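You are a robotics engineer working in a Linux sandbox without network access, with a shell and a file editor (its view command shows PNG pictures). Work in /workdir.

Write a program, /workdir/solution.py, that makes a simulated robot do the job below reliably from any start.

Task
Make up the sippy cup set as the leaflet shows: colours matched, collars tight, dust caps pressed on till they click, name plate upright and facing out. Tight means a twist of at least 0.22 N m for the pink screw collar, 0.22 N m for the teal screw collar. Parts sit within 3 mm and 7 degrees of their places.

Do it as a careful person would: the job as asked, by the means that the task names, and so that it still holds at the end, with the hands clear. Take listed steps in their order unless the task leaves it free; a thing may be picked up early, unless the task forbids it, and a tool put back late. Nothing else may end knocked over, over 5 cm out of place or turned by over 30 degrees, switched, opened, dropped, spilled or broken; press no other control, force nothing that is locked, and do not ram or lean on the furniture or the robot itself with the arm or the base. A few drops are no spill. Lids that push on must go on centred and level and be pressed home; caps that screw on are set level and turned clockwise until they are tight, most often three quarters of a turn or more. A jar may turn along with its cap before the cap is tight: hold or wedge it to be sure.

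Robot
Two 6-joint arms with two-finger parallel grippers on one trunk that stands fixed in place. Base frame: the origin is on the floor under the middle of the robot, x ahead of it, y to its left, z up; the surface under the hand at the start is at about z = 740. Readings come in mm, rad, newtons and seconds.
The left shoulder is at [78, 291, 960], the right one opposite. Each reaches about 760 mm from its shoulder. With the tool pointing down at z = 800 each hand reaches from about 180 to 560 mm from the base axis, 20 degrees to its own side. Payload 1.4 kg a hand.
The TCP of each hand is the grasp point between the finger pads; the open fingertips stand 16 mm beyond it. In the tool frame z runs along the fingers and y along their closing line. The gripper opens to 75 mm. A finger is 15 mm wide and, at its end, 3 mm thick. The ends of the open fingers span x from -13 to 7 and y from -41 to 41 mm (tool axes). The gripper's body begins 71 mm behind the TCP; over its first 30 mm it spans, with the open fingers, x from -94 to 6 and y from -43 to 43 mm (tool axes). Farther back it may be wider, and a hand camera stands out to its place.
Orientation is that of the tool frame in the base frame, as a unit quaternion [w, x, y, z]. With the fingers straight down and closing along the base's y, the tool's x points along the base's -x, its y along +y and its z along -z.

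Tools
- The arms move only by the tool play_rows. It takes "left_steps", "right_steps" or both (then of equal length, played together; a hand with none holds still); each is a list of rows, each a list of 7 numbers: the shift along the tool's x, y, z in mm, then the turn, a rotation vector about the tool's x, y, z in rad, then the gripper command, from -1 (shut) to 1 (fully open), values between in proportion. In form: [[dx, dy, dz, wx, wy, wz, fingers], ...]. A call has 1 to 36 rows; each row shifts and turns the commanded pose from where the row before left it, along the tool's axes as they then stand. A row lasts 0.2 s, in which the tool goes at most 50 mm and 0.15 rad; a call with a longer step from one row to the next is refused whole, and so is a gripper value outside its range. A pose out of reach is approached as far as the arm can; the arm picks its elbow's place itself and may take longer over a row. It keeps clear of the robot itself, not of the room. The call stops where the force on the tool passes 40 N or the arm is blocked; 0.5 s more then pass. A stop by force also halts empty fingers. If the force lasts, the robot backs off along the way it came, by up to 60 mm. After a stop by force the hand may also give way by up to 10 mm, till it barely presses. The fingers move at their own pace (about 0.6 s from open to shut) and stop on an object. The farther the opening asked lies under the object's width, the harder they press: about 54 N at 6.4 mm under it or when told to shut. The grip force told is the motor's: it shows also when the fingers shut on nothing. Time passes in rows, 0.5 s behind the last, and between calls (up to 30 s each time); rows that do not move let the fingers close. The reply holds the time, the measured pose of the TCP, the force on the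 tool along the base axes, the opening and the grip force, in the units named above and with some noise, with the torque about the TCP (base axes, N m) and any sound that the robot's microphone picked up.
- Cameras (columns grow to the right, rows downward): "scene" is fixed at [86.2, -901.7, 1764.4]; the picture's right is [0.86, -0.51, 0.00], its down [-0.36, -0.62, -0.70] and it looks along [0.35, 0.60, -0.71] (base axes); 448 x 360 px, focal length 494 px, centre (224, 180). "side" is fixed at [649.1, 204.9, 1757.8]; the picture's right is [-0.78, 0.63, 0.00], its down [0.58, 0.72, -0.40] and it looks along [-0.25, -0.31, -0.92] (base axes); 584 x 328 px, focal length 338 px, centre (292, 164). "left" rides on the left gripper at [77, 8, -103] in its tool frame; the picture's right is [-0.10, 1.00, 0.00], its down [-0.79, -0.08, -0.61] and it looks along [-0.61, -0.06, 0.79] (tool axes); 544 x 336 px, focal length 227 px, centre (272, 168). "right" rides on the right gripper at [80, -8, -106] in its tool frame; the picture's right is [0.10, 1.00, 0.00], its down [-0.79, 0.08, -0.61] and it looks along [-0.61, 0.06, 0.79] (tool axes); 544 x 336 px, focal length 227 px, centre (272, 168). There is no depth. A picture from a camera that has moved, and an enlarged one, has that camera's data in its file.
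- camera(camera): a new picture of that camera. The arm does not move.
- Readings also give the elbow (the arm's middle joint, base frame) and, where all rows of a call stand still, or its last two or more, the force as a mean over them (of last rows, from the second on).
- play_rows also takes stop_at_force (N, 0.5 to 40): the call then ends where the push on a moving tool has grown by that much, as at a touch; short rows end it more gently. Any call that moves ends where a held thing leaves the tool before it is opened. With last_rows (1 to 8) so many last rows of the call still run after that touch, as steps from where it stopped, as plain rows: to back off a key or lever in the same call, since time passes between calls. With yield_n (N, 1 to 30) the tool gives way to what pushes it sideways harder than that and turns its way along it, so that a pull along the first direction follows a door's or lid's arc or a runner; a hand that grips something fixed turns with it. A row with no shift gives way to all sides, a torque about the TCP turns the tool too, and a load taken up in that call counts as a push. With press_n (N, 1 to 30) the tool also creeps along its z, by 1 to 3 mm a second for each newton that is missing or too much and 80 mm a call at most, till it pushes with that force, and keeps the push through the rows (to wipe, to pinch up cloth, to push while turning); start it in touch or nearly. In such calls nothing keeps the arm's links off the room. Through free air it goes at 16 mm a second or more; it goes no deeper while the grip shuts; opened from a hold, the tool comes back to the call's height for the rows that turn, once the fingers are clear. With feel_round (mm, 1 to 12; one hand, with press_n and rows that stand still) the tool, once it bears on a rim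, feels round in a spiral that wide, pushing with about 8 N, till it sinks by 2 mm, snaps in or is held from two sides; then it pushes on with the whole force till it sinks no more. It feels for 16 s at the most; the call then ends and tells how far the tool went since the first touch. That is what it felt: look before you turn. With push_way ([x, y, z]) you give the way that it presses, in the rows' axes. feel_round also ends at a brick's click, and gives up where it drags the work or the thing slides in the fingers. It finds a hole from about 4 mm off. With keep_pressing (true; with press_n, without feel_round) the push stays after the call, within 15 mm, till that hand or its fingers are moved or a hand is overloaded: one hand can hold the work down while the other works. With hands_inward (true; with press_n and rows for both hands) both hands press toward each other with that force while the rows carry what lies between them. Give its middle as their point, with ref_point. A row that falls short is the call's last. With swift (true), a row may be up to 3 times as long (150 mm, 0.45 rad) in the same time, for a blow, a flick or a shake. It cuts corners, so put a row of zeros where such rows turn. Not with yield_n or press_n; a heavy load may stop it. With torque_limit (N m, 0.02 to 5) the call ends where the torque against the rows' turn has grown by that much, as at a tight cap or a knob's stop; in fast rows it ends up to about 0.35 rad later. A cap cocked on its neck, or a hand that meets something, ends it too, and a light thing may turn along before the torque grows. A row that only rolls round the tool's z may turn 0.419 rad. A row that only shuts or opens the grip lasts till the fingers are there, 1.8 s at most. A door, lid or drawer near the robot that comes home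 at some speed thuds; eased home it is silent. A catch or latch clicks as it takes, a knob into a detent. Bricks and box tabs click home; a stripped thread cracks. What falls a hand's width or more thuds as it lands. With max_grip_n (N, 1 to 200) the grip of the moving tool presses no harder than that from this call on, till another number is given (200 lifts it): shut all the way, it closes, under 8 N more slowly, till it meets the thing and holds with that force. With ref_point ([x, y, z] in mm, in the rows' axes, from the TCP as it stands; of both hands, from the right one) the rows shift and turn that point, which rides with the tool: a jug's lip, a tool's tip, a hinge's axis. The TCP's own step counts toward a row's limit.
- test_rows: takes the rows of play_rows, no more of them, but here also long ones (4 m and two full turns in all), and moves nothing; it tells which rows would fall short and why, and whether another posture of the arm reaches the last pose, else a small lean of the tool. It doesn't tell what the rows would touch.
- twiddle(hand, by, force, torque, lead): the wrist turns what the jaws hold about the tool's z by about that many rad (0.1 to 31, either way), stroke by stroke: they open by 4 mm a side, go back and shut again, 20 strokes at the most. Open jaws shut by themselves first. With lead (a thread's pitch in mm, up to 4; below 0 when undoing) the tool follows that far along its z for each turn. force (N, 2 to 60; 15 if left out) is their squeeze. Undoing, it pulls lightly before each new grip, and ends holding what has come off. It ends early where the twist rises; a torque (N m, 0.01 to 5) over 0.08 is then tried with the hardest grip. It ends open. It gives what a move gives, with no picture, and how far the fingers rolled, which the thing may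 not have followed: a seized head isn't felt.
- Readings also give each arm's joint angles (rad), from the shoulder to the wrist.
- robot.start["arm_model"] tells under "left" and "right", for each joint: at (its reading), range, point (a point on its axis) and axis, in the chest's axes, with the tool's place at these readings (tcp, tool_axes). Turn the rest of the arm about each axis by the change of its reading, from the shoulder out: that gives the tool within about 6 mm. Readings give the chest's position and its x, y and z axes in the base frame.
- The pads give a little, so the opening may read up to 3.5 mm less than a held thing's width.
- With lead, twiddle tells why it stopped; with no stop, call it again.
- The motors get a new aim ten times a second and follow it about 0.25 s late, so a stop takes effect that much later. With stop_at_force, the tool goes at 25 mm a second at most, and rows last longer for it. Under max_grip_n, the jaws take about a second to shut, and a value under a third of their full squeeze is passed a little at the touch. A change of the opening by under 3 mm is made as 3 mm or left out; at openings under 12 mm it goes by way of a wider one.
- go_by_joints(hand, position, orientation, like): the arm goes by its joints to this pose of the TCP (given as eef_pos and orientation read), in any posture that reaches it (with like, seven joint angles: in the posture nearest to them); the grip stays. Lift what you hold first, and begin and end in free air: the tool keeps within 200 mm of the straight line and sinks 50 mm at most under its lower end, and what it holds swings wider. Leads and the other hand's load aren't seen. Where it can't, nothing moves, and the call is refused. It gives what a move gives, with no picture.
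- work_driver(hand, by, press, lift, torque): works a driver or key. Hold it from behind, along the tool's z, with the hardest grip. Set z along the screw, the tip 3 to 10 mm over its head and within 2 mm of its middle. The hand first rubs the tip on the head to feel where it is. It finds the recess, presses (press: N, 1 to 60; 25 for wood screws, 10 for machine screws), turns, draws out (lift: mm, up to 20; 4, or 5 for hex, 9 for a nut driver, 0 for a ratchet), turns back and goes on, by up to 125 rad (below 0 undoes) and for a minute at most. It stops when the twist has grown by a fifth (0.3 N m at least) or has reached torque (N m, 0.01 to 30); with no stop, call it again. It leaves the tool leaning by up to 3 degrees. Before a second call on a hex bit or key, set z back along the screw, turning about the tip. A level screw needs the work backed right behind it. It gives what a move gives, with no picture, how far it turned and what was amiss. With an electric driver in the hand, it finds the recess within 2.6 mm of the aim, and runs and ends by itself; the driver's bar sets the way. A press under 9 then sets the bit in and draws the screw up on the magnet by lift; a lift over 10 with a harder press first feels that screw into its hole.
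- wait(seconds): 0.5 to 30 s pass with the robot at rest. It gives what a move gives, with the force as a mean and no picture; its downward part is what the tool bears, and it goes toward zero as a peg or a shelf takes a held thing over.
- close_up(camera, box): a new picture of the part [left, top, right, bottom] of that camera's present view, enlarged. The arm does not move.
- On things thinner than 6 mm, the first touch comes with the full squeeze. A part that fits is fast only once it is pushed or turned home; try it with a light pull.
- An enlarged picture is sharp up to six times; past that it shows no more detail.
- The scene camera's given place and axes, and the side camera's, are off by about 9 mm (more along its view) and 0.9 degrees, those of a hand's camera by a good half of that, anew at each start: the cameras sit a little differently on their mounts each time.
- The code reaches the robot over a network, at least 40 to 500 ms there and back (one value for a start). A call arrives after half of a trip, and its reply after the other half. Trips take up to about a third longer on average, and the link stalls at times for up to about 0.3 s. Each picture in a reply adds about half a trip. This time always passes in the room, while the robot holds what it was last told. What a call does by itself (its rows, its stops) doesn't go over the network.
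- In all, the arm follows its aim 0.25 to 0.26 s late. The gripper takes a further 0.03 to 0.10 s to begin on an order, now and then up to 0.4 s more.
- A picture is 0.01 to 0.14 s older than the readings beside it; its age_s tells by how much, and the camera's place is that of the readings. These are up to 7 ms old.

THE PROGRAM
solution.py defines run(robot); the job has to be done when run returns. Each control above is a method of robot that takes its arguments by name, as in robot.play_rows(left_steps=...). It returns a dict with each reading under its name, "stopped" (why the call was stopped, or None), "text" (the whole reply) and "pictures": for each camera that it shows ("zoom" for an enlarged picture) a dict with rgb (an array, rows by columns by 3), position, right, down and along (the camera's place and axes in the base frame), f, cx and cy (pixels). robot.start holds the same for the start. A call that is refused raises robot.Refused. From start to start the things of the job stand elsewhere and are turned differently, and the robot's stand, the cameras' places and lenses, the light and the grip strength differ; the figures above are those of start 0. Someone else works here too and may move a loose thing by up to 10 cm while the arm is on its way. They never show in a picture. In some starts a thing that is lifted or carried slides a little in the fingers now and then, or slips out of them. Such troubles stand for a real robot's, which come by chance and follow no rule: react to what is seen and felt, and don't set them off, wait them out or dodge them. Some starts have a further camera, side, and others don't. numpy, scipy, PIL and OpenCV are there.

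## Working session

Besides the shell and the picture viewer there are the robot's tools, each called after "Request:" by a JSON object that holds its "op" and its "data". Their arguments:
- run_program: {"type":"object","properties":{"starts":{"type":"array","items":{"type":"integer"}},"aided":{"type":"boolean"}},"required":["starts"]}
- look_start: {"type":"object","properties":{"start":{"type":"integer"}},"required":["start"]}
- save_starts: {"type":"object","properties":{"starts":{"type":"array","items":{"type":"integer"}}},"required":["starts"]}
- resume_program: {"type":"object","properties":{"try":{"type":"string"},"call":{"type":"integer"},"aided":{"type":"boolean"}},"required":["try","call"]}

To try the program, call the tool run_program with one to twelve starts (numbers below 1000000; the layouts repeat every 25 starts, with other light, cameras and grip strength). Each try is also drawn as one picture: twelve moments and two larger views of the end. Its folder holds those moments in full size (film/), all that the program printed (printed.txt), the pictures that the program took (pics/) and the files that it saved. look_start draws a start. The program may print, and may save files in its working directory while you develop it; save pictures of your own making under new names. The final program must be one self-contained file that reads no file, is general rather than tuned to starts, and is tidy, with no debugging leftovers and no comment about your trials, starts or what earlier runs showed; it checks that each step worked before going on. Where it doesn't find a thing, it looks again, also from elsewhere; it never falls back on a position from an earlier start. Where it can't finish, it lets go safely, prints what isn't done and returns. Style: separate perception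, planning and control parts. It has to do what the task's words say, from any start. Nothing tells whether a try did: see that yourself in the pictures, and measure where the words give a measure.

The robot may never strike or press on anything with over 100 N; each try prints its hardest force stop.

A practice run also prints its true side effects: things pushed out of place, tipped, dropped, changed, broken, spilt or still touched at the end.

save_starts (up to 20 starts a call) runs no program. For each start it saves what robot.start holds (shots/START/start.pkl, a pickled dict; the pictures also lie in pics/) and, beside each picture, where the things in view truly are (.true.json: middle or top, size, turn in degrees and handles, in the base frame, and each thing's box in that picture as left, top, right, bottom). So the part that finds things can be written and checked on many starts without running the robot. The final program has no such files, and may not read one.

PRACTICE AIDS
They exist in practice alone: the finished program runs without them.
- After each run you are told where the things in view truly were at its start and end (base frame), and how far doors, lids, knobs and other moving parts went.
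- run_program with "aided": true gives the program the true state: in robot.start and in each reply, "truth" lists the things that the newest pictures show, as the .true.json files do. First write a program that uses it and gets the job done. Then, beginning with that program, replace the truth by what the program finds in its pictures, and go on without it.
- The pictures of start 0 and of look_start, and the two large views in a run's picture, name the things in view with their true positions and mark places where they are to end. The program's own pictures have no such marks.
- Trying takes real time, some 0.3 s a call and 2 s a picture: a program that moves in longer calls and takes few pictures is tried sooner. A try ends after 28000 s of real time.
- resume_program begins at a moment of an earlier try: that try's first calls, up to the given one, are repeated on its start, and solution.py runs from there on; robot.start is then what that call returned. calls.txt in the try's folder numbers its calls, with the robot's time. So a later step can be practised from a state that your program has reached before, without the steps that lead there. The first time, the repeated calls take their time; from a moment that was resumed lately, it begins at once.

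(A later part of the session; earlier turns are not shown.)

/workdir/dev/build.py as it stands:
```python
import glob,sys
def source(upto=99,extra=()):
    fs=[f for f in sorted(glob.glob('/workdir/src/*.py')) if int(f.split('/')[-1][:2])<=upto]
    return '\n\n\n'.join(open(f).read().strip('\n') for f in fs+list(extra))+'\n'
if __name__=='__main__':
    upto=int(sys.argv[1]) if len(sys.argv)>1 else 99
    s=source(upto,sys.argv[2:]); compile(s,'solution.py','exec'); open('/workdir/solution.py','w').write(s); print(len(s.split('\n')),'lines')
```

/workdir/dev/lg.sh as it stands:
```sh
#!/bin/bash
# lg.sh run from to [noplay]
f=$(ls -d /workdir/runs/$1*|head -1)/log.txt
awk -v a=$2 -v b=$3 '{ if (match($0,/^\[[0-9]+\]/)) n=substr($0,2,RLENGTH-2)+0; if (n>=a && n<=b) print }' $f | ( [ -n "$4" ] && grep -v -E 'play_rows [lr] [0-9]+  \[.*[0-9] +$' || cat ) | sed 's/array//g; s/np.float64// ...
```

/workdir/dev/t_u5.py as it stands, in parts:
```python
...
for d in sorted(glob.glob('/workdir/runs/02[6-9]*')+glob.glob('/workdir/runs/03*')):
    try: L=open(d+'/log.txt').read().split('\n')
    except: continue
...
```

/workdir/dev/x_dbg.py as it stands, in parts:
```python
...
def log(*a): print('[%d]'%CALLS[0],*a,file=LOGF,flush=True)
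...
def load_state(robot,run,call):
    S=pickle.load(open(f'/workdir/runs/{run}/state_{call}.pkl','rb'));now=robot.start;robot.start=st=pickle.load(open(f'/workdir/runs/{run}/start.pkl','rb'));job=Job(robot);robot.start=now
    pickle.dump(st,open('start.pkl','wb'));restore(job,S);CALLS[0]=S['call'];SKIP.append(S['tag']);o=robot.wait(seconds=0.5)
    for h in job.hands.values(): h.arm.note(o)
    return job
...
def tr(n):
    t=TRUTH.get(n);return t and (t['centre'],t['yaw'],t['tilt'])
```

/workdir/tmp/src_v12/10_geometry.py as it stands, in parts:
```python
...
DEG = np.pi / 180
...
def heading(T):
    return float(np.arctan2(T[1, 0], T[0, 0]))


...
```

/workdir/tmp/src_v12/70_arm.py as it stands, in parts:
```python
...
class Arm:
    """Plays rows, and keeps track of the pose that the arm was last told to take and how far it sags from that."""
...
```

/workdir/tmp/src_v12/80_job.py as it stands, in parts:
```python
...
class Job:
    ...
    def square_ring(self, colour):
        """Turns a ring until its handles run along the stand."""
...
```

```bash
cd /workdir; W=175 dev/lg.sh 039_start226 60 125 noplay | grep -v travel; W=175 dev/lg.sh 039_start230 1324 1419 noplay | grep -v travel
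```

```text
[63] look r dtool [-0.5 1.3 0.6] | pink cup 0.65 [0.9 -0.4 0.1 -0 0 -0.3] [538.3 -65.4 749.1]
[66] look r dtool [1 -1.8 -0.3] | pink cup 0.6 [0.1 0 0.1 -0 0 -0.2] [538.4 -65.4 749.3]
[74] r 3 {'max_grip_n': 25} [541.8 -59.5 819.9] F [-3 -1 0.] M [0.04 -0.05 -0.01] gap 58.0 24.6 
[77] look r dtool [-0.7 -0.2 -0.4] | held 0.34 [8.2 -1.8 -1.1 4.4 8.3 1.5]
[77] > set_down 'stand' [537.4 -197.8 761.9]
[85] > line_up 25 1.5
[87] look r dtool [-0.1 -0 3.5] | stand 0.64 [-0.1 -0.6 -0.7 0.2 0.8 -0.1] [530.6 -266.3 748.9] | held 0.63 [-9.7 1.6 25.3 -4.4 -18.4 -2.3]
[94] look r dtool [1.2 0.1 -1.3] | stand 0.71 [0 0.6 0.4 -0.3 0.8 0.1] [530.6 -265.7 749.3] | held 0.31 [-33.3 0 7 -0.8 -20.4 -0.6]
[94] ! line_up the pink cup has swung round in the fingers
[94] ! set_down the pink cup has swung round in the fingers
[94] MISHAP the pink cup has swung round in the fingers
[94] > withdraw -
[95] > set_down 'board' [420. -215. 749.]
[96] > line_up 25 1.5
[98] look r dtool [-3 -0.5 -1.4] | held 0.55 [20 -0.1 -4.3 0.8 9.8 3.5]
[102] look r dtool [-0.5 0.1 -0 ] | held 0.64 [-0.2 -0 0.1 0 -0.1 -0 ]
[102] > lower 17  'miss' [0.3 0.9 -7.9 0.4 0.2 -0.3]
[105] > line_up 17 2.0
[107] look r dtool [-0.1 0.3 0.2] | held 0.65 [0 0 -0 -0 -0 0.]
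[107] > lower 0.5 7 'miss' [1.4 0.3 -17.3 -0.1 -0.1 -0.1]
[115] look r dtool [0 -0.6 0.1] | held 0.62 [-0 0.1 -0 -0 -0 0 ]
[115] sits pink cup True [0.4 0 0.4 0.1 -0.1 -0 ]
[115] > withdraw right
[119] look r dtool [0.3 0.4 -0.2] | pink cup 0.65 [0.4 -0.4 1.1 0 0 -1.7] [420.4 -215.4 750.1]
[119] > withdraw -
[119] FAILED cup pink clock 210.6
[119] STEP cup pink
[119] > survey 
[1324] look r dtool [-0.5 -1.1 -0 ] | teal ring 0.47 [-0.3 0.5 0.3 -0.2 0.1 0.1] [543.9 -230.2 847.9] | stand 0.44 [0.2 -0.2 -0.1]
[1324] DONE square_ring teal clock 2188.9
[1324] STEP square_ring pink
[1324] > inspect pink ring
[1327] look r dtool [0.5 -1.6 -0.1] | pink ring 0.46 [-0.1 -0.1 0.2 -0.3 -0.1 0.4] [545.5 -94 847.9] | stand 0.53 [0.2 0.9 -0.1]
[1327] > swivel 'pink ring' 130 28 0 0 5
[1327] > approach 'right' 'pink ring' 130 28 0 0 [545.6 -93.9 847.7] 0
[1330] look r dtool [0.1 -1.1 0 ] | pink ring 0.47 [-0.2 -0.1 0.2 0 -0.3 0 ] [545.5 -94.1 847.9] | stand 0.57 [-0 -0.1 -0.1]
[1334] look r dtool [-0.7 1.2 -0.2] | pink ring 0.5 [-0 -0.1 0.1 -0 -0.2 0.1] [545.7 -94.4 847.8] | stand 0.55 [0 -0.3 -0 ]
[1339] r 3 {'max_grip_n': 10} [548.4 -95.4 857.8] F [1.2 0.6 -0.6] M [0.01 0.04 0.0] gap 57.0 12.4 
[1345] > withdraw right
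[1348] > inspect pink ring
[1351] look r dtool [-0.2 0 -0.1] | pink ring 0.48 [0.2 0.8 0.2 -0.3 0.2 0 ] [545.8 -93.8 848.1] | stand 0.51 [0.1 -0.2 0.1]
[1351] > swivel 'pink ring' 130 28 0 0 6
[1351] > approach 'right' 'pink ring' 130 28 0 0 [545.7 -94.5 847.8] 0
[1355] look r dtool [0.3 -0.3 -0.2] | pink ring 0.46 [-0 0.4 0.2 -0 -0.3 0 ] [545.6 -93.6 848 ] | stand 0.58 [-0.3 0.5 -0.2]
[1359] look r dtool [0.3 -0.9 -0 ] | pink ring 0.5 [0.1 0.4 -0 -0.1 -0.3 0.2] [545.7 -93.3 847.8] | stand 0.52 [0 0.2 0 ]
[1365] r 3 {'max_grip_n': 10} [550.2 -93 857.5] F [-2.8 -1.2 0.1] M [0.01 -0.07 0.02] gap 57.0 12.5 
[1369] > withdraw right
[1372] > inspect pink ring
[1375] look r dtool [-0.3 -0.1 -0.6] | pink ring 0.49 [0.3 0.3 0.1 -0.2 0.1 -0.1] [546.6 -93.6 847.9] | stand 0.48 [0.5 -0.6 -0 ]
[1375] > swivel 'pink ring' 130 28 0 0 6
[1375] > approach 'right' 'pink ring' 130 28 0 0 [546.1 -94.4 847.8] 0
[1379] look r dtool [-0.1 0.1 -0 ] | pink ring 0.47 [0.1 0.5 0.2 -0.1 -0.4 -0.2] [546.1 -93.5 848 ] | stand 0.54 [-0.3 0.3 -0.2]
[1385] look r dtool [-0.2 -0.4 -0.6] | pink ring 0.49 [0.3 0.5 0.1 -0.1 -0.4 -0.2] [546.2 -93.5 847.9] | stand 0.49 [0.2 0.1 0.2]
[1393] r 3 {'max_grip_n': 10} [551.5 -92.7 858.6] F [-4.3 -2.4 0.2] M [0.03 -0.05 0.02] gap 57.0 13.8 
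[1395] > withdraw right
[1397] > inspect pink ring
[1400] look r dtool [0.5 -1.5 0.1] | pink ring 0.48 [0.3 0.6 -0.1 -0.1 0.2 1.4] [546.2 -92.5 847.8] | stand 0.49 [-0.4 0.3 -0.1]
[1400] > swivel 'pink ring' 130 28 0 0 5
[1400] > approach 'right' 'pink ring' 130 28 0 0 [545.6 -93.7 847.8] 0
[1403] look r dtool [-0.3 0 0.1] | pink ring 0.46 [0.2 0.8 0.2 -0.1 -0.2 -0.2] [545.9 -93.2 848 ] | stand 0.56 [0 -0.2 -0.1]
[1410] look r dtool [-0.1 -0.2 -0.1] | pink ring 0.5 [0.6 0.9 0 0 -0.4 -0.1] [546.3 -93 847.8] | stand 0.54 [0.2 -0.1 0.1]
[1413] r 3 {'max_grip_n': 10} [553.1 -91.9 859.6] F [-6.5 -1.9 0.1] M [0.01 -0.09 0.01] gap 57.0 13.4 
[1414] > withdraw right
[1416] > inspect pink ring
[1419] look r dtool [-0.4 -0.2 -0.2] | pink ring 0.48 [0.4 0.8 0 -0.2 0.1 0.7] [546.7 -92.8 847.9] | stand 0.48 [-0.3 -0.5 -0.2]
[1419] DONE square_ring pink clock 2355.2
[1419] > withdraw -
[1419] > withdraw -
```

```bash
cd /workdir; dev/py t_v11.py 039_start234 30 35 102 138 173 182; cp tmp/a.png tmp/b.png; dev/py t_v11.py 039_start226 66 77 87 94 98 102; cat src/50_grasps.py; sed -n 45,80p src/70_arm.py
```

```text
# ======================================================================
# Planning: the ways to handle each kind of thing.
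# ======================================================================

# How hard a kind is gripped (N) and from how far it is approached; how high it is lifted to come clear of its seat,
# how high over the seat it is lined up for the last time, and how high it is let go.
Handling = collections.namedtuple("Handling", "squeeze stand_off lift entry drop")
HANDLING = {
    "cup": Handling(25, 90, 25, 17, 0.5),
    "ring": Handling(18, 50, 32, 27, 4.0),
    "spout": Handling(10, 55, 20, 9, 0.7),
    "collar": Handling(25, 50, 38, 11, 0.3),
    "cap": Handling(12, 60, 32, 9, 1.3),
    "plate": Handling(48, 50, 24, 17.5, 6.0),
}
# A ring that is round a cup's neck slides home, so it is let go before the fingers meet the cup's shoulder.
RING_SLIDE = 9.0


class Grasp:
    """A tool pose in a thing's frame, with the thing's width there and a cost.

    The pads meet the thing at a point that lies depth beyond the TCP. Grasps of one family differ only
    by a symmetry of the thing, so that it can be taken with one and set down with another.
    """

    def __init__(self, family, point, depth, width, yaw, tilt, skew=0, roll=0, cost=0.0):
        twist = frame(R=rot([skew * DEG, 0, 0]) @ rot(UP * roll * DEG))
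        self.tool = pointing(point, yaw * DEG, tilt * DEG) @ twist @ frame((0, 0, -depth))
        self.family, self.width, self.square = (family, tilt, skew, roll), width, not skew and not roll
        self.cost = cost + (skew / 11) ** 2 + (max(abs(tilt - 15) - 10, 0) / 22) ** 2
        self.opening = min(width + 20, OPENING) if width else 0.0

    def as_held(self, held):
        """This grasp for a thing that truly sits at held in the hand."""
        other = copy.copy(self)
        other.tool, other.cost = inv(held), 0.0
        return other


def contact(toe, depth, tilt):
    """Where the pads meet a thing's axis when the fingertips reach down to the height toe."""
    return UP * (toe + (16 - depth) * abs(np.cos(tilt * DEG)) + 7 * abs(np.sin(tilt * DEG)))


def round_grasps(toe, depth, width, tilts=range(-35, 92, 7), skews=(0, -10, 10, -20, 20)):
    return [Grasp(toe, contact(toe, depth, tilt), depth, width, yaw, tilt, skew)
            for yaw in range(0, 360, 15) for tilt in tilts for skew in skews]


def overturned(grasps, height):
    """The same grasps for a thing of this height that stands on its head."""
    for grasp in grasps:
        grasp.tool, grasp.family = frame(UP * height, rot([np.pi, 0, 0])) @ grasp.tool, (*grasp.family, "overturned")
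    return grasps


def ring_grasps():
    """Across the rim, clear of the handles; by the rim's faces if it lies on its side; by a handle if upside down."""
    across = [Grasp(yaw % 180, contact(-3, 11, tilt), 11, 58, yaw, tilt, skew,
                    cost=(max(abs(yaw % 180 - 90) - 40, 0) / 20) ** 2 + max(tilt - 42, 0) / 5)
              for yaw in (*range(34, 147, 8), *range(214, 327, 8))
              for tilt in range(-49, 57, 7) for skew in (0, -12, 12)]
    by_faces = [Grasp(yaw % 180, rot(UP * yaw * DEG) @ (-26, 0, 4), 10, 8, yaw, tilt, roll=roll)
                for yaw in (*range(45, 136, 15), *range(225, 316, 15)) for tilt in (80, 90) for roll in (-90, 90)]
    by_handle = [Grasp((yaw, x), rot(UP * half * DEG) @ (x, 0, 24), 10, 8, yaw + half, tilt)
                 for yaw in (30, 45, 60, 120, 135, 150) for half in (0, 180)
                 for tilt in range(-40, 41, 10) for x in (-HANDLE[3, 0], HANDLE[3, 0])]
    return across + by_faces + overturned(by_handle, 8)


def plate_grasps():
    """By its faces, near its upper edge."""
    return [Grasp((x, yaw), (x, 0, 38), 10, PLATE_SIZE[1], yaw, tilt, cost=(x / 20) ** 2)
            for x in range(-32, 33, 8) for yaw in (0, 180) for tilt in range(-10, 51, 5)]


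GRASPS = {
    "cup": (round_grasps(52, 0, 58, range(-70, 77, 7), (0, -10, 10))
            + round_grasps(9, 5, 58, range(90, 141, 7), (0, -10, 10))),
    "ring": ring_grasps(),
    "spout": round_grasps(11.6, 10, 23),
    "collar": round_grasps(2.5, 11, 56) + overturned(round_grasps(5, 11, 56, range(-49, 57, 7), [0]), 21),
    "cap": round_grasps(3, 8, 48) + overturned(round_grasps(10, 8, 48, range(-49, 57, 7), [0]), CAP_HEIGHT),
    "plate": plate_grasps(),
}
# Shut fingers, with the lowest corner of their tips just over the top of a cap. The wrist yields when they slant.
POKES = [Grasp(None, contact(CAP_HEIGHT + 4, 16, tilt) + rot(UP * yaw * DEG) @ (5, 0, 0), 16, 0, yaw, tilt,
               cost=(tilt / 20) ** 2)
         for yaw in range(0, 360, 15) for tilt in range(7, 50, 7)]
        """Goes through poses at pace mm a row, then stands for some rows. Tells whether it stopped short."""
        rows = self.rows_through(poses, pace) + [[0.0] * 6] * rest
        rows = [[float(v) for v in (*row, self.jaws)] for row in rows]
        for first in range(0, len(rows), self.MOST_ROWS):
            reply = self.robot.play_rows(**{self.side + "_steps": rows[first:first + self.MOST_ROWS]}, **options)
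            self.note(reply)
            if reply["stopped"] or "out of reach" in reply["text"]:
                self.aim = self.reading
                return True
        self.aim = poses[-1] if len(poses) else self.aim
        return False

    def go(self, readings, **options):
        """Moves so that the motors read these poses in turn, allowing for how the arm sags and trails."""
        far = length(difference(readings[-1], self.reading)[:3]) > 8
        stopped = self.play([nudged(pose, self.sag) for pose in readings], **options)
        self.steps = 0 if far or stopped else self.steps + 1
        gain = (1.0, 0.7, 0.5, 0.35)[min(self.steps, 3)]
        self.sag = self.sag + gain * (difference(self.aim, self.reading) - self.sag)
        return stopped

    @contextlib.contextmanager
    def touching(self):
        """Keeps what the arm yields while it presses on something from counting as its sag afterwards."""
        self.free_sag = self.sag
        try:
            yield
        finally:
            self.sag, self.steps = self.free_sag, 0

    def bear(self, reading, force, **options):
        """Goes to a pose at whatever height presses down with about this force. The wrist's yield turns with it."""
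        turn = rot(UP * difference(reading, self.reading)[5])
        self.sag, self.steps = self.free_sag + ((self.sag - self.free_sag).reshape(2, 3) @ turn.T).ravel(), 0
        sink = np.clip((force - self.force[2]) / self.STIFFNESS, -4, 4)
        return self.go([shifted(reading, UP * (self.reading[2, 3] - sink - reading[2, 3]))], pace=5.0, **options)
```

View /workdir/tmp/b.png

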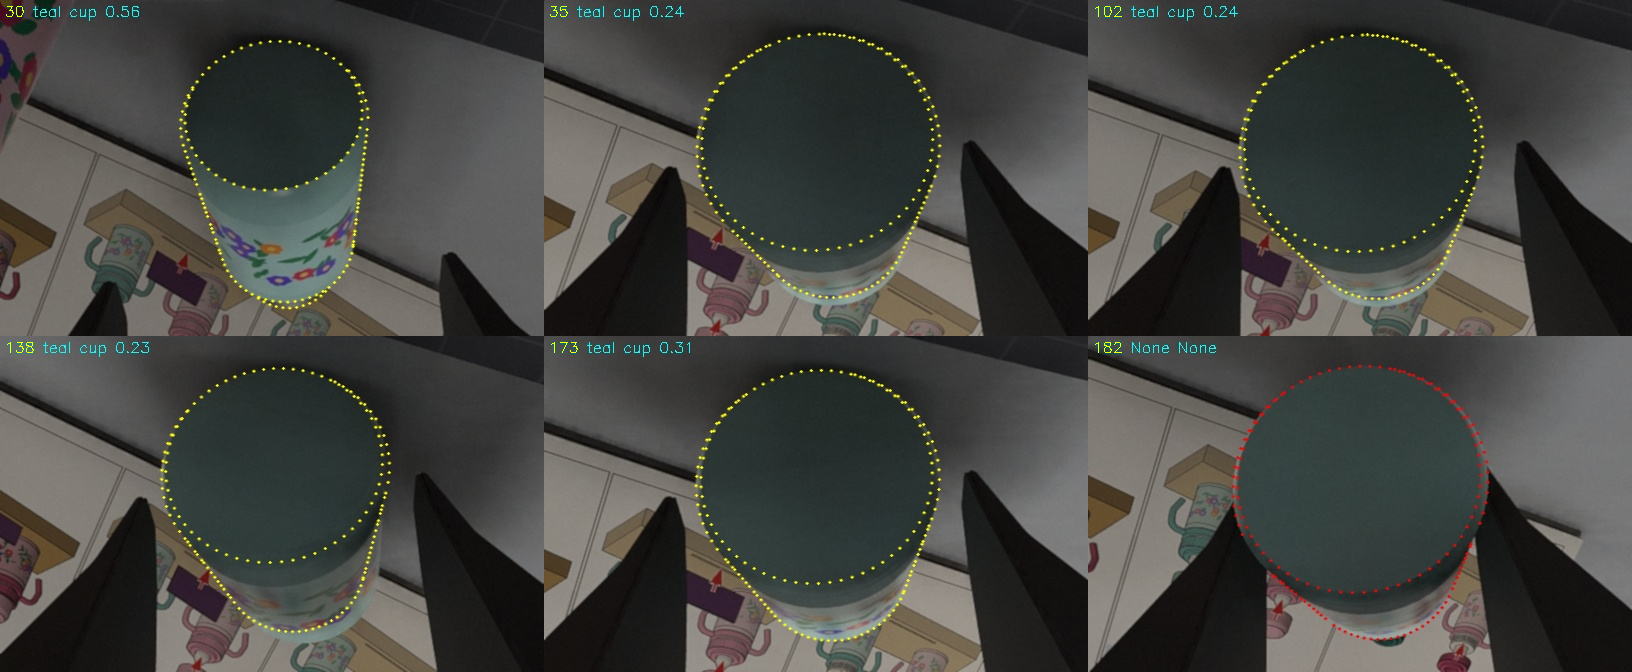

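View /workdir/tmp/a.png

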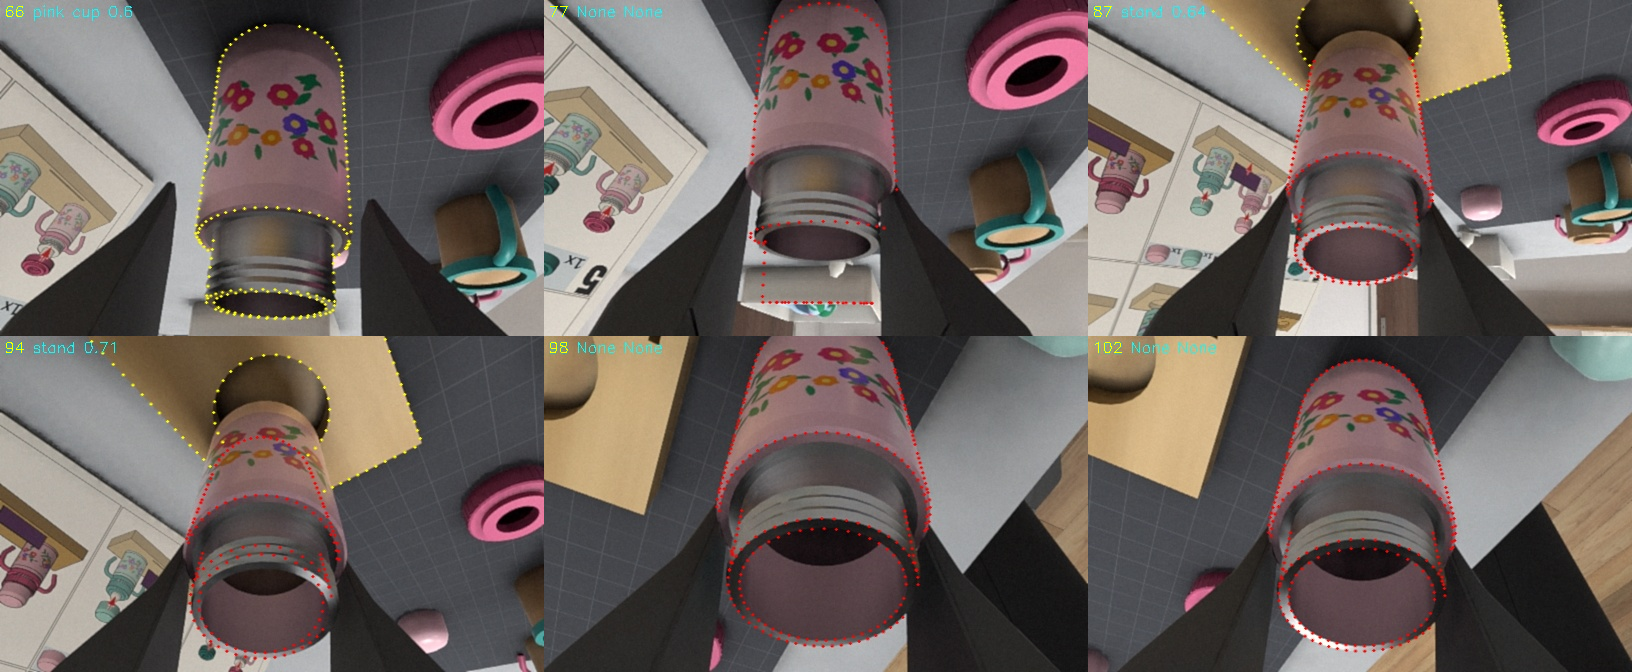

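```bash
cd /workdir; grep -h -E "look [lr] FAIL" runs/02[6-9]*/log.txt runs/03*/log.txt /dev/null -H | sed 's/runs\///; s/\/log.txt//; s/  */ /g; s/dtool \[[^]]*\]//' | awk -F'|' '{split($2,a,"["); print $1, a[1]}' | cut -c1-80 | sort -k7 | awk '{printf "%s;  ", $0} NR%2==0{print ""}'; echo; echo accepted-low; grep -H -E "look [lr]  dtool[^|]*\| (teal|pink) [a-z]+ 0\.(1|2)" runs/03[0-9]*/log.txt | sed 's/runs\///; s/\/log.txt//; s/  */ /g; s/dtool \[[^]]*\]//' | awk -F'|' '{split($2,a,"["); print $1, a[1], (NF>2? substr($3,1,6):"")}' | awk '{printf "%s;  ", $0} NR%2==0{print ""}' | head -50; for d in runs/03[789]*; do echo -n "$(grep -c '> swivel' $d/log.txt) "; done
```

```text
030_start179:[352] look l FAIL    teal spout 0.02 ;  026_start147:[332] look r FAIL    pink spout 0.03 ;  
037_start200:[246] look l FAIL    teal spout 0.03 ;  038_start219:[1010] look r FAIL    teal cap 0.03 ;  
030_start175:[348] look l FAIL    pink spout 0.04 ;  026_start148:[319] look l FAIL    pink spout 0.05 ;  
027_start157:[624] look r FAIL    pink collar 0.05 ;  039_start228:[285] look r FAIL    teal spout 0.05 ;  
039_start234:[703] look r FAIL    pink collar 0.05 ;  026_start148:[677] look r FAIL    pink collar 0.06 ;  
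030_start183:[168] look r FAIL    pink ring 0.06 ;  037_start208:[948] look r FAIL    pink cap 0.06 ;  
038_start212:[245] look l FAIL    teal spout 0.06 ;  039_start225:[930] look r FAIL    teal cap 0.06 ;  
036_start175:[108] look l FAIL    teal cap 0.07 ;  026_start149:[244] look l FAIL    pink ring 0.08 ;  
033_start183:[239] look l FAIL    pink ring 0.09 ;  039_start214:[268] look l FAIL    pink ring 0.09 ;  
037_start263:[343] look r FAIL    teal ring 0.11 ;  036_start175:[165] look l FAIL    teal cap 0.12 ;  
031_start183:[308] look l FAIL    pink ring 0.13 ;  027_start160:[278] look r FAIL    pink ring 0.15 ;  
037_start263:[81] look r FAIL    teal cup 0.15 ;  035_start183:[235] look l FAIL    pink ring 0.17 ;  
026_start148:[246] look l FAIL    pink spout 0.2 ;  030_start197:[637] look r FAIL    pink ring 0.21 ;  
038_start221:[368] look l FAIL    pink spout 0.23 ;  038_start221:[372] look l FAIL    pink spout 0.23 ;  
039_start234:[138] look l FAIL    teal cup 0.23 ;  039_start234:[102] look l FAIL    teal cup 0.24 ;  
039_start234:[35] look l FAIL    teal cup 0.24 ;  030_start184:[198] look r FAIL    teal cup 0.75 ;  

accepted-low
030_start175:[520] look r    teal cup 0.24   stand;  030_start175:[535] look r    teal cup 0.29   stand;  
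030_start175:[735] look r    pink cup 0.24   stand;  030_start175:[770] look r    pink cup 0.24   stand;  
030_start175:[777] look r    pink cup 0.27   stand;  030_start175:[1088] look r    teal collar 0.17   stand;  
030_start176:[708] look r    pink cup 0.26   stand;  030_start178:[475] look r    teal cup 0.26   stand;  
030_start178:[491] look r    teal cup 0.28   stand;  030_start179:[779] look r    pink cup 0.28   stand;  
030_start179:[1044] look r    teal ring 0.27   stand;  030_start184:[37] look l    teal cup 0.29  ;  
030_start190:[520] look r    pink cup 0.28   stand;  030_start190:[954] look r    pink collar 0.29   stand;  
033_start183:[314] look r    pink cup 0.26   stand;  034_start197:[387] look r    pink cup 0.28   stand;  
034_start197:[427] look r    pink cup 0.27   stand;  037_start200:[343] look r    pink cup 0.25   stand;  
037_start200:[377] look r    pink cup 0.27   stand;  037_start200:[538] look r    teal cup 0.28   stand;  
037_start200:[721] look r    pink cup 0.27   stand;  037_start201:[416] look r    teal cup 0.28   stand;  
037_start201:[649] look r    pink cup 0.28   stand;  037_start202:[467] look r    teal cup 0.29   stand;  
037_start203:[443] look r    teal cup 0.27   stand;  037_start205:[413] look r    teal cup 0.25   stand;  
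037_start205:[421] look r    teal cup 0.29   stand;  037_start206:[674] look r    pink cup 0.28   stand;  
037_start208:[284] look r    teal cup 0.27   stand;  037_start208:[382] look r    teal cup 0.27   stand;  
037_start208:[396] look r    teal cup 0.2   stand;  037_start208:[600] look r    pink cup 0.29   stand;  
037_start209:[441] look r    pink cup 0.29   stand;  037_start263:[927] look r    pink spout 0.29   stand;  
038_start212:[696] look r    pink cup 0.29   stand;  038_start212:[717] look r    pink cup 0.25   stand;  
038_start212:[1010] look r    teal ring 0.27   stand;  038_start215:[853] look r    teal collar 0.28   stand;  
038_start217:[781] look r    pink cup 0.25   stand;  038_start219:[378] look r    pink cup 0.22   stand;  
038_start219:[634] look r    pink cup 0.29   stand;  038_start219:[641] look r    pink cup 0.29   stand;  
038_start219:[650] look r    pink cup 0.28   stand;  038_start219:[659] look r    pink cup 0.29   stand;  
038_start219:[666] look r    pink cup 0.26   stand;  038_start219:[690] look r    pink cup 0.28   stand;  
038_start219:[693] look r    pink cup 0.29   stand;  038_start219:[697] look r    pink cup 0.28   stand;  
039_start214:[787] look r    pink cup 0.26   stand;  039_start214:[790] look r    pink cup 0.29   stand;  
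039_start214:[793] look r    pink cup 0.29   stand;  039_start214:[816] look r    pink cup 0.27   stand;  
039_start214:[841] look r    pink cup 0.27   stand;  039_start225:[608] look r    pink cup 0.28   stand;  
039_start225:[1013] look r    pink collar 0.26   stand;  039_start225:[1124] look r    teal ring 0.29   stand;  
039_start228:[462] look r    teal cup 0.29   stand;  039_start229:[889] look r    teal ring 0.27   stand;  
039_start229:[978] look r    teal cap 0.29  ;  039_start230:[460] look l    pink spout 0.25   stand;  
039_start239:[345] look r    teal cup 0.29   stand;  2 3 3 5 11 2 3 3 3 5 2 2 2 9 3 1 5 4 2 2 3 2 3 2 2 4 6 5 2 2 2 8 2 4 4 3 
```

```bash
cd /workdir; for d in runs/03[789]*; do echo "$(basename $d | cut -c10-) $(grep -E '> swivel|STEP square|STEP plate' $d/log.txt | awk '{ if ($2=="STEP") printf "| "; else {a=$NF; gsub(/\)/,"",a); printf "%s ", a} }')"; done; W=200 dev/lg.sh 039_start230 1334 1348; W=200 dev/lg.sh 038_start221 360 375 noplay
```

```text
200 | 51 | 79 | | | 
201 | -85 | -87 | | | | -3 
202 | 62 4 | 43 | | | 
203 | 47 5 | 81 9 | | -6 | 
204 | 35 9 9 7 | 51 3 3 | | 10 4 4 5 | 
205 | 17 | 80 | | | 
206 | -3 | 53 | | | -8 
207 | 8 | 26 10 | | | | 
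208 | -62 | 63 | | 4 | 
209 | -66 -3 13 | -89 | | | | -4 
222 | 74 | -72 | | | 
263 | 21 | 40 | | | 
210 | 25 | 39 | | | 
211 | 52 | 55 | | | -4 8 9 9 6 -6 4 
212 | 47 | 48 | | -3 | 
214 | 67 | 
215 | 67 4 4 | 42 | | 4 | 
216 | 32 11 9 | 87 | | | 
217 | 28 | 54 | | | 
218 | 71 | 30 | | | 
219 | 51 | 73 | | | 4 
220 | 38 | 77 | | | 
221 | 5 | 71 -5 | | | 
223 | 67 | 38 | | | 
214 | 48 | -67 | | | 
224 | 72 | 72 6 | | | 7 
225 | 21 | 36 5 5 6 | | | 14 
226 | 44 | 31 6 5 | | -9 | 
227 | 34 | 34 | | | 
228 | 61 | 77 | | | 
229 | 31 | -57 | | | 
230 | 79 14 | 55 -6 | | | 5 6 6 5 
231 | 23 | 21 | | | | 
232 | 44 | 34 | | | 7 4 
234 | 20 | 70 16 | | -11 | 
239 | 66 | 53 | | -5 | 
[1334] look r dtool [-0.7 1.2 -0.2] | pink ring 0.5 [-0 -0.1 0.1 -0 -0.2 0.1] [545.7 -94.4 847.8] | stand 0.55 [0 -0.3 -0 ]
[1335] r 2 [550.4 -95.2 859.5] F [-5.9 -2.6 -0.4] M [0.0 0.06 0.04] gap 74.5 0.0 
[1336] r 2 [554.6 -94.7 858.5] F [-3.9 -1.8 -1.7] M [0.11 -0.08 -0.01] gap 74.5 0.1 
[1337] r 2 [552.6 -95.6 857.3] F [6 2.4 0 ] M [-0.01 -0.03 0.0] gap 74.5 0.0 
[1338] r 2 [551.4 -95.5 857.7] F [6.7 2.4 0.1] M [-0.02 -0.04 0.01] gap 74.5 0.0 
[1339] r 3 {'max_grip_n': 10} [548.4 -95.4 857.8] F [1.2 0.6 -0.6] M [0.01 0.04 0.0] gap 57.0 12.4 
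[1340] r 2 [547.5 -96.9 858.4] F [-7 -2.3 0.4] M [-0.07 -0.12 -0.03] gap 57.0 11.7 
[1341] r 2 [547.2 -96.4 858.3] F [-4.1 -2.1 0.2] M [0.0 -0.05 -0.09] gap 57.0 11.8 
[1342] r 2 [547.6 -96.4 857.5] F [-2.3 -0.2 -0.2] M [-0.02 0.04 -0.07] gap 57.0 11.6 
[1343] r 2 [547.5 -96.7 856.5] F [-7.9 -1.9 0.1] M [-0.03 -0.03 -0.04] gap 57.0 12.4 
[1344] r 2 [547.6 -96.6 856.6] F [-4.4 -1.7 0 ] M [-0.05 -0.01 -0.05] gap 57.0 12.1 
[1345] r 2 [547.5 -94.9 857.7] F [-11 -4.4 -0.6] M [0.02 -0.07 0.08] gap 57.0 11.9 
[1345] > withdraw right
[1346] r 2 [548.4 -94.8 857.1] F [5.6 2.6 1.1] M [-0.08 0.04 0.05] gap 75.0 0.0 
[1347] r 5 [534.7 -109.1 901 ] F [5.7 2.7 0.9] M [-0.03 -0.04 -0.03] gap 75.0 0.1 
[1348] r 2 [529.8 -109.9 903.2] F [4.1 1.3 1 ] M [0.0 -0.03 -0.06] gap 75.0 0.0 
[1348] > inspect pink ring
[1348] > travel 'right' [529.8 -121.9 897.8]
[364] look l dtool [-0.4 0 -0.7] | pink cup 0.44 [0.6 0.1 0.1 -0 0 -0 ] [539.6 -92.2 761.2] | stand 0.53 [0.1 0.8 0.1] | held 0.63 [-0.1 -0 0.1 0 0 -0 ]
[364] sits pink spout True [0.9 -1.8 0 -0.1 0.1 0.1]
[364] > withdraw left
[368] look l FAIL dtool [0.2 -1.3 -0.3] | pink spout 0.23 [-1.1 2.1 0.2 -3.3 -1 0.1] [538.8 -90 865.8] | stand 0.57 [-0.2 0.2 0.1]
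[368] > inspect pink spout
[368] > travel 'left' [522.6 -61.4 950.8]
[372] look l FAIL dtool [0 -0.5 0.7] | pink spout 0.23 [-0.9 -1.7 0.8 0.6 -0.5 0 ] [537.8 -91.7 866.6] | stand 0.47 [-0.3 -1.2 -0.2]
[372] ! inspect the pink spout is not where it should be
[372] MISHAP the pink spout is not where it should be
[372] > withdraw -
[372] > withdraw -
[372] FAILED spout pink clock 636.8
[372] STEP spout pink
[372] > survey 
[372] > travel 'left' [308.4 260.5 980.7]
[374] > travel 'left' [313.1 433.2 982.1]
```

```bash
cd /workdir; ls runs/038_start211/state* runs/039_start230/state* | tr '\n' ' '; grep -E "swivel|STEP square" runs/038_start211/log.txt | cut -c1-100; ls dev/x_*; sed -n 1,235p src/52_planner.py
```

```text
runs/038_start211/state_1003.pkl runs/038_start211/state_1025.pkl runs/038_start211/state_1050.pkl runs/038_start211/state_1097.pkl runs/038_start211/state_1173.pkl runs/038_start211/state_122.pkl runs/038_start211/state_1233.pkl runs/038_start211/state_1237.pkl runs/038_start211/state_1367.pkl runs/038_start211/state_185.pkl runs/038_start211/state_276.pkl runs/038_start211/state_390.pkl runs/038_start211/state_480.pkl runs/038_start211/state_749.pkl runs/038_start211/state_76.pkl runs/039_start230/state_1028.pkl runs/039_start230/state_1071.pkl runs/039_start230/state_1117.pkl runs/039_start230/state_1173.pkl runs/039_start230/state_1241.pkl runs/039_start230/state_1320.pkl runs/039_start230/state_1324.pkl runs/039_start230/state_141.pkl runs/039_start230/state_1419.pkl runs/039_start230/state_203.pkl runs/039_start230/state_310.pkl runs/039_start230/state_410.pkl runs/039_start230/state_460.pkl runs/039_start230/state_716.pkl runs/039_start230/state_83.pkl [1003] STEP square_ring teal
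[1006] > swivel ('teal ring', (130, 28, 0, 0), 52)
[1025] STEP square_ring pink
[1028] > swivel ('pink ring', (130, 21, 0, 0), 55)
[1233] STEP square_ring teal
[1237] STEP square_ring pink
[1240] > swivel ('pink ring', (130, 28, 0, 0), -4)
[1255] > swivel ('pink ring', (130, 28, 0, 0), 8)
[1277] > swivel ('pink ring', (130, 28, 0, 0), 9)
[1293] > swivel ('pink ring', (130, 28, 0, 0), 9)
[1309] > swivel ('pink ring', (130, 28, 0, 0), 6)
[1326] > swivel ('pink ring', (130, 28, 0, 0), -6)
[1348] > swivel ('pink ring', (130, 28, 0, 0), 4)
dev/x_1.py
dev/x_2.py
dev/x_3.py
dev/x_4.py
dev/x_5.py
dev/x_6.py
dev/x_7.py
dev/x_8.py
dev/x_dbg.py
dev/x_survey.py
# ======================================================================
# Planning: where a hand can go, and how a part gets to its place.
# ======================================================================

def backed(tool, distance):
    return tool @ frame((0, 0, -distance))


def carried(poses, points):
    """Points of a frame at each of many poses."""
    return points @ poses[:, :3, :3].transpose(0, 2, 1) + poses[:, None, :3, 3]


class Planner:
    """Plans for one arm among the things of the scene. A cost is infinite for what cannot be done."""

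    def __init__(self, linkage, scene):
        self.linkage, self.scene = linkage, scene
        self.corners, self.failures = np.vstack([BODY.skin(200), CAMERA.skin(200)]), []

    def strain(self, tools, slack=0.0):
        """The cost of reaching each of these poses; it is higher near those at which something has failed."""
        q = self.linkage.inverse(tools)
        room = self.linkage.room(q)
        cost = 2.5 * ramp(room, 0.45, 0.07) ** 2 + 0.15 * q[:, 5] ** 2 + 0.5 * q[:, 4] ** 2
        for failure in self.failures:
            apart = np.linalg.norm(carried(tools, self.corners) - apply(failure, self.corners), axis=-1).max(1)
            cost += 5 * ramp(apart, 130, 30)
        return np.where((room > 0.08 - 0.07 * slack) & (self.trunk_gaps(tools) > 18 - 10 * slack), cost, np.inf)

    def trunk_gaps(self, tools):
        """How far the hand stays from the robot's trunk, both in truth and as its motors read."""
        readings = self.linkage.base_offset @ tools @ self.linkage.tool_offset
        return np.min([TRUNK.distance(carried(poses, self.corners)).min(1) for poses in (tools, readings)], axis=0)

    def tightness(self, tools, gap, things, slack=0.0):
        """The cost of having the gripper at each of these poses among things. Its bulky end needs more room."""
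        skin = gripper_skin(gap)
        P = carried(tools, skin)
        low = clearance(P, [t for t in things if t.kind == "board"], enough=15).min(1)
        near = clearance(P, [t for t in things if t.kind != "board"], table=False, enough=22)
        crowding = np.maximum(14 + 7 * ramp(skin[:, 2], 0, -60) - near, 0).max(1) / 12
        back = self.scene.clutter.distance(P).min(1)
        cost = 3 * crowding ** 2 + ramp(low, 4, 1) + 20 * ramp(back, 14, -16) ** 2
        return np.where((low > 1.0 - 2 * slack) & (near.min(1) > 2.0 - 2.5 * slack), cost, np.inf)

    def murk(self, tools, thing):
        """The cost of other things standing between the hand's camera and a thing."""
        P = thing.middle + (carried(tools, CAMERA_AT[None]) - thing.middle) * np.linspace(0.2, 1, 12)[:, None]
        others = [t for t in self.scene.others(thing) if length((t.middle - thing.middle)[:2]) > 20]
        gaps = np.minimum(clearance(P, others, table=False), self.scene.clutter.distance(P) + 10)
        return 3 * ramp(gaps.min(1), 12, -12)

    def costs(self, thing, grasps, lift, slack=0.0):
        """The cost of each grasp of a thing as it lies, with the approach and a lift."""
        tools, stand_off = thing.pose @ np.array([g.tool for g in grasps]), HANDLING[thing.kind].stand_off
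        stops = tools, frame(UP * lift) @ tools, backed(tools, stand_off)
        costs = np.array([g.cost for g in grasps]) + np.max([self.strain(T, slack) for T in stops], axis=0)
        others, openings = self.scene.others(thing), np.array([g.opening for g in grasps])
        for opening, (share, weight) in itertools.product(set(openings), ((0, 1.0), (0.4, 0.3), (1, 0.3))):
            rows = np.flatnonzero(np.isfinite(costs) & (openings == opening))
            if len(rows):
                at = backed(tools[rows], share * stand_off)
                costs[rows] += weight * (self.tightness(at, opening, others, slack) + self.murk(at, thing))
                own = clearance(carried(at, gripper_skin(opening)), [thing], table=False, enough=5).min(1)
                costs[rows[own < 2.5 - 5 * slack]] = np.inf
        return costs

    def best(self, thing, grasps, lift=0.0, slack=0.0):
        costs = self.costs(thing, grasps, lift, slack)
        return costs.min(), grasps[costs.argmin()]

    def options(self, thing):
        """For each family, the best grasp of a thing as it lies: {family: (cost, grasp)}."""
        grasps, best = GRASPS[thing.kind], {}
        costs = self.costs(thing, grasps, HANDLING[thing.kind].lift)
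        for i in np.argsort(costs)[:np.isfinite(costs).sum()]:
            best.setdefault(grasps[i].family, (costs[i], grasps[i]))
        return best

    def turn(self, thing, angle):
        """How best to turn a thing about its own axis by up to an angle: the cost, the grasp and how far it gets."""
        grasps = np.array([g for g in GRASPS[thing.kind] if g.square])
        worst, choices = np.zeros(len(grasps)), [(np.inf, (None, 0.0))]
        for share in np.linspace(0, 1, int(abs(angle) / (10 * DEG)) + 2):
            rows = np.isfinite(worst)
            if rows.any():
                costs = self.costs(thing.at(thing.pose @ level_frame(0, 0, 0, share * angle)), grasps[rows], 0.0)
                worst[rows] = np.maximum(worst[rows], costs)
                choices += [(worst.min() + 12 * (1 - share), (grasps[worst.argmin()], share * angle))] * int(share > 0)
        return min(choices, key=lambda choice: choice[0])

    def viewpoint(self, thing, axis=None):
        """A tool pose from which the hand's camera sees a thing well, if need be along an axis; with its cost."""
        ways = list(itertools.product(range(-120, 121, 15), range(-15, 46, 15), (70, 100, 130)))
        tools = np.array([pointing(thing.middle, yaw * DEG, tilt * DEG) @ frame((-25, 0, -distance))
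                          for yaw, tilt, distance in ways])
        costs = self.strain(tools) + self.murk(tools, thing) + np.array(ways)[:, 2] / 60
        costs += 3 * self.tightness(frame(-10 * UP) @ tools, OPENING, self.scene.others())
        if axis is not None:
            costs += 5 * (1 - np.abs(unit(carried(tools, CAMERA_AT[None])[:, 0] - thing.middle) @ axis))
        return costs.min(), tools[costs.argmin()]

    def gaps(self, postures, body):
        """The least clearance of the hand's body and of the forearm in each posture."""
        tools = self.linkage.forward(postures)
        hand, things = carried(tools, body), self.scene.others()
        forearm = carried(self.linkage.links(postures)[2], np.linspace(*self.linkage.points[2:4], 4))
        gaps = np.minimum(clearance(hand, things).min(1), clearance(forearm, things, enough=100).min(1) - 55)
        return np.min([gaps, self.scene.clutter.distance(hand).min(1), self.trunk_gaps(tools)], axis=0)

    def line(self, a, b):
        """Postures from a to b, some 12 mm apart."""
        ends = self.linkage.forward(np.array([a, b]))
        n = int(max(np.abs(b - a).max() / 0.05, length(difference(*ends)[:3]) / 12)) + 2
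        return np.linspace(a, b, n)

    def path(self, start, goal, body, margin):
        """Tool poses from start to goal that have this margin of air around them, away from their ends; or None."""
        ends = self.linkage.inverse(np.array([start, goal]))
        tight = self.gaps(ends, body)

        def free(a, b):
            postures = self.line(a, b)
            places = self.linkage.forward(postures)[:, None, :3, 3]
            away = np.linalg.norm(places - [start[:3, 3], goal[:3, 3]], axis=-1)
            return np.all(self.gaps(postures, body) > np.minimum((tight - 1.5 + away * margin / 150).min(1), margin))

        def ways_out(tool, q):
            inward = unit((self.linkage.base - tool[:3, 3]) * [1, 1, 0])
            shifts = [UP * up + inward * back + np.cross(UP, inward) * side
                      for up in (10, 40, 80, 130, 190) for back in (-25, 0, 40, 90, 150) for side in (0, -60, 60)]
            shifts += [-distance * tool[:3, 2] for distance in (30, 80)]
            postures = self.linkage.inverse(np.array([shifted(tool, s) for s in sorted(shifts, key=length)]))
            postures[:, 3] = np.minimum(postures[:, 3], self.linkage.high[3] - 0.12)
            return [q, *postures[self.linkage.room(postures) > 0.08]]

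        outs, ins = ways_out(start, ends[0]), ways_out(goal, ends[1])
        leads_out = functools.cache(lambda i: i == 0 or free(ends[0], outs[i]))
        leads_in = functools.cache(lambda j: j == 0 or free(ins[j], ends[1]))
        for i, j in sorted(itertools.product(range(len(outs)), range(len(ins))), key=lambda p: p[0] ** 2 + p[1] ** 2):
            if leads_out(i) and leads_in(j) and free(outs[i], ins[j]):
                corners = [ends[0], *[outs[i]] * (i > 0), *[ins[j]] * (j > 0), ends[1]]
                lines = [self.line(a, b)[:0:-2][::-1] for a, b in zip(corners, corners[1:])]
                return self.linkage.forward(np.vstack(lines))
        return None


# At what tilt a ring rests on its side, and from what tilt it still topples into that rest.
RING_LYING, RING_TOPPLING = 62 * DEG, 95 * DEG
UPSIDE_DOWN = 140 * DEG
MOVE_COST = 4.0
# One hand takes a thing with a grasp and sets it down at a pose, which is its goal or a way station.
Move = collections.namedtuple("Move", "side grasp pose final")


def free_spots(thing, scene, most=7):
    """Places on the board, in reach of both arms, where a thing can stand with room around it."""
    board, others = scene.things["board"], [t for t in scene.others(thing) if t.kind != "board"]
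    P = np.array(list(itertools.product(np.arange(-330, 331, 10.0), np.arange(-70, 71, 10.0), [20.0])))
    P = apply(board.pose, P)
    room = np.min([clearance(P + UP * z, others, False, 100) for z in (0, 30)], axis=0) - thing.shape.radius
    room = np.minimum(room, np.linalg.norm(P - apply(board.pose, HOLDER_AT), axis=1) - 55 - thing.shape.radius)
    merit = np.minimum(room, 35) - np.hypot(P[:, 0] - 400, P[:, 1]) / 8
    merit[room < (-20 if thing.shape.radius > 50 else 6)] = -np.inf
    spots = []
    while len(spots) < most and np.isfinite(merit.max()):
        spots.append(P[merit.argmax()] - 20 * UP)
        merit[np.linalg.norm(P - P[merit.argmax()], axis=1) < 45] = -np.inf
    return spots


def resting(thing, spot, tilt, yaw):
    """The pose of a thing that lies over a spot with this tilt about its own x."""
    R = rot(UP * yaw) @ rot([tilt, 0, 0])
    return frame(np.r_[(spot - R @ thing.shape.middle)[:2], spot[2] - (thing.shape.skin @ R[2]).min()], R)


def way_stations(thing, scene):
    """Poses in which a thing may be set down on its way. One that has fallen over may be laid on its side."""
    spots, yaws = free_spots(thing, scene), np.radians(np.arange(0, 360, 20))
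    if thing.kind == "ring":
        blocks = [t for t in scene.others(thing) if t.kind == "block"]
        poses = [level_frame(*(b.pose[:3, 3] + UP * RING_ON_BLOCK), yaw) for b in blocks for yaw in yaws[:9]]
    elif thing.kind == "plate":
        poses = holder_seats(scene)
    else:
        poses = [frame(spot) for spot in spots]
    if lean(thing.pose) > 40 * DEG and thing.kind not in ("spout", "plate"):
        tilt = np.pi / 2 if thing.kind != "ring" else RING_LYING if lean(thing.pose) < UPSIDE_DOWN else RING_TOPPLING
        poses += [resting(thing, spot, tilt, yaw) for spot in spots[:3] for yaw in yaws]

    def in_the_way(other, pose):
        under = other.kind == "board" or other is support(pose, scene)
        return not under and other.distance(thing.at(pose).skin).min() < 8

    return [pose for pose in poses if not any(in_the_way(other, pose) for other in scene.others(thing))]


def support(pose, scene):
    """The block under a pose, or else the board."""
    blocks = [t for t in scene.others() if t.kind == "block" and length((t.pose - pose)[:2, 3]) < 5]
    return blocks[0] if blocks else scene.things["board"]


def plan_move(thing, goal, scene, planners):
    """The first move of the cheapest chain that brings a thing to its goal, or None.

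    A thing that is upside down is just laid on its side, as it may not stay the way that it is put.
    """
    poses = [thing.pose, goal, *way_stations(thing, scene)]
    rises = [0.0, HANDLING[thing.kind].drop] + [0.0] * len(poses)
    options = functools.cache(lambda i, side: planners[side].options(thing.at(shifted(poses[i], UP * rises[i]))))

    def cheapest(i, ends):
        moves = [(cost + options(j, side)[family][0] + MOVE_COST * (j > 1), Move(side, grasp, poses[j], j == 1))
                 for j in ends for side in planners for family, (cost, grasp) in options(i, side).items()
                 if family in options(j, side)]
        return min(moves, key=lambda move: move[0], default=(np.inf, None))

    if lean(thing.pose) > UPSIDE_DOWN:
        return cheapest(0, range(2, len(poses)))[1]
    reached, done = {0: (0.0, None)}, set()
    while waiting := reached.keys() - done:
        i = min(waiting, key=lambda k: reached[k][0])
        cost, first = reached[i]
        if i == 1:
            return first
        done.add(i)
        for j in sorted(set(range(len(poses))) - done):
            if cost + MOVE_COST * (j > 1) < reached.get(1, [np.inf])[0]:
                step, move = cheapest(i, [j])
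                if cost + step < reached.get(j, [np.inf])[0]:
                    reached[j] = cost + step, first or move
    return None
```

```bash
cd /workdir; cat > dev/x_9.py <<'E'
_play=Arm.play
def play(self,*a,**k):
    r=_play(self,*a,**k);log('      ring',tr('pink handle ring'),'cup',tr('pink sippy cup'),'read %.1f'%(heading(self.reading)/DEG));return r
Arm.play=play
def main(robot):
    job=load_state(robot,'038_start211',1237)
    for i in range(4):
        if job.square_ring('pink'): break
E
python3 dev/build.py 99 dev/x_dbg.py dev/x_9.py
```

```text
2765 lines
```

Request:
{"op": "resume_program", "data": {"try": "038_start211", "call": 1237, "aided": true}}

```text
start 211: the program ran to its end; ended at 1717 s after 76 calls; force stops 0; side effects: none; picture: runs/040_start211/film.png
truly, at the start (base frame, mm): bamboo gift stand middle [536.0, -365.0, 762.0], turned -90.0 degrees; pink sippy cup middle [584.0, -175.0, 804.0], turned 153.0 degrees; pink handle ring middle [532.0, 219.0, 766.0], turned 4.0 degrees; drinking spout middle [636.0, 92.0, 758.0], turned -131.0 degrees; teal sippy cup middle [486.0, -117.0, 804.0], turned -163.0 degrees; teal handle ring middle [423.0, -11.0, 779.0], turned -90.0 degrees; drinking spout middle [414.0, 217.0, 763.0], turned -123.0 degrees; name plate middle [415.0, -435.0, 772.0], turned -90.0 degrees; pink screw collar middle [387.0, -128.0, 759.0], turned 163.0 degrees; pink dust cap middle [583.0, 12.0, 766.0], turned -87.0 degrees; teal screw collar middle [391.0, -214.0, 759.0], turned 101.0 degrees; teal dust cap middle [349.0, -351.0, 757.0], turned 128.0 degrees; wooden block middle [423.0, -11.0, 776.0], turned -90.0 degrees; wooden block middle [423.0, 137.0, 776.0], turned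 -90.0 degrees; black kit board middle [485.0, -165.0, 751.0], turned -90.0 degrees
truly, at the end (base frame, mm): bamboo gift stand middle [544.0, -364.0, 762.0], turned -90.0 degrees; pink sippy cup middle [552.0, -296.0, 816.0], turned 129.0 degrees; pink handle ring middle [551.0, -296.0, 829.0], turned -90.0 degrees; drinking spout middle [551.0, -295.0, 883.0], turned 99.0 degrees; teal sippy cup middle [552.0, -432.0, 816.0], turned 160.0 degrees; teal handle ring middle [551.0, -432.0, 829.0], turned -88.0 degrees; drinking spout middle [552.0, -432.0, 883.0], turned 164.0 degrees; name plate middle [502.0, -363.0, 784.0], turned -90.0 degrees; pink screw collar middle [552.0, -296.0, 871.0], turned -94.0 degrees; pink dust cap middle [552.0, -296.0, 894.0], turned -82.0 degrees; teal screw collar middle [552.0, -432.0, 871.0], turned -124.0 degrees; teal dust cap middle [552.0, -432.0, 894.0], turned 107.0 degrees; black kit board middle [487.0, -165.0, 751.0], turned -90.0 degrees; sippy cup leaflet middle [837.0, -258.0, 873.0], turned -92.0 degrees; wooden block middle [424.0, -11.0, 776.0], turned -90.0 degrees; wooden block middle [424.0, 137.0, 776.0], turned -90.0 degrees
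```

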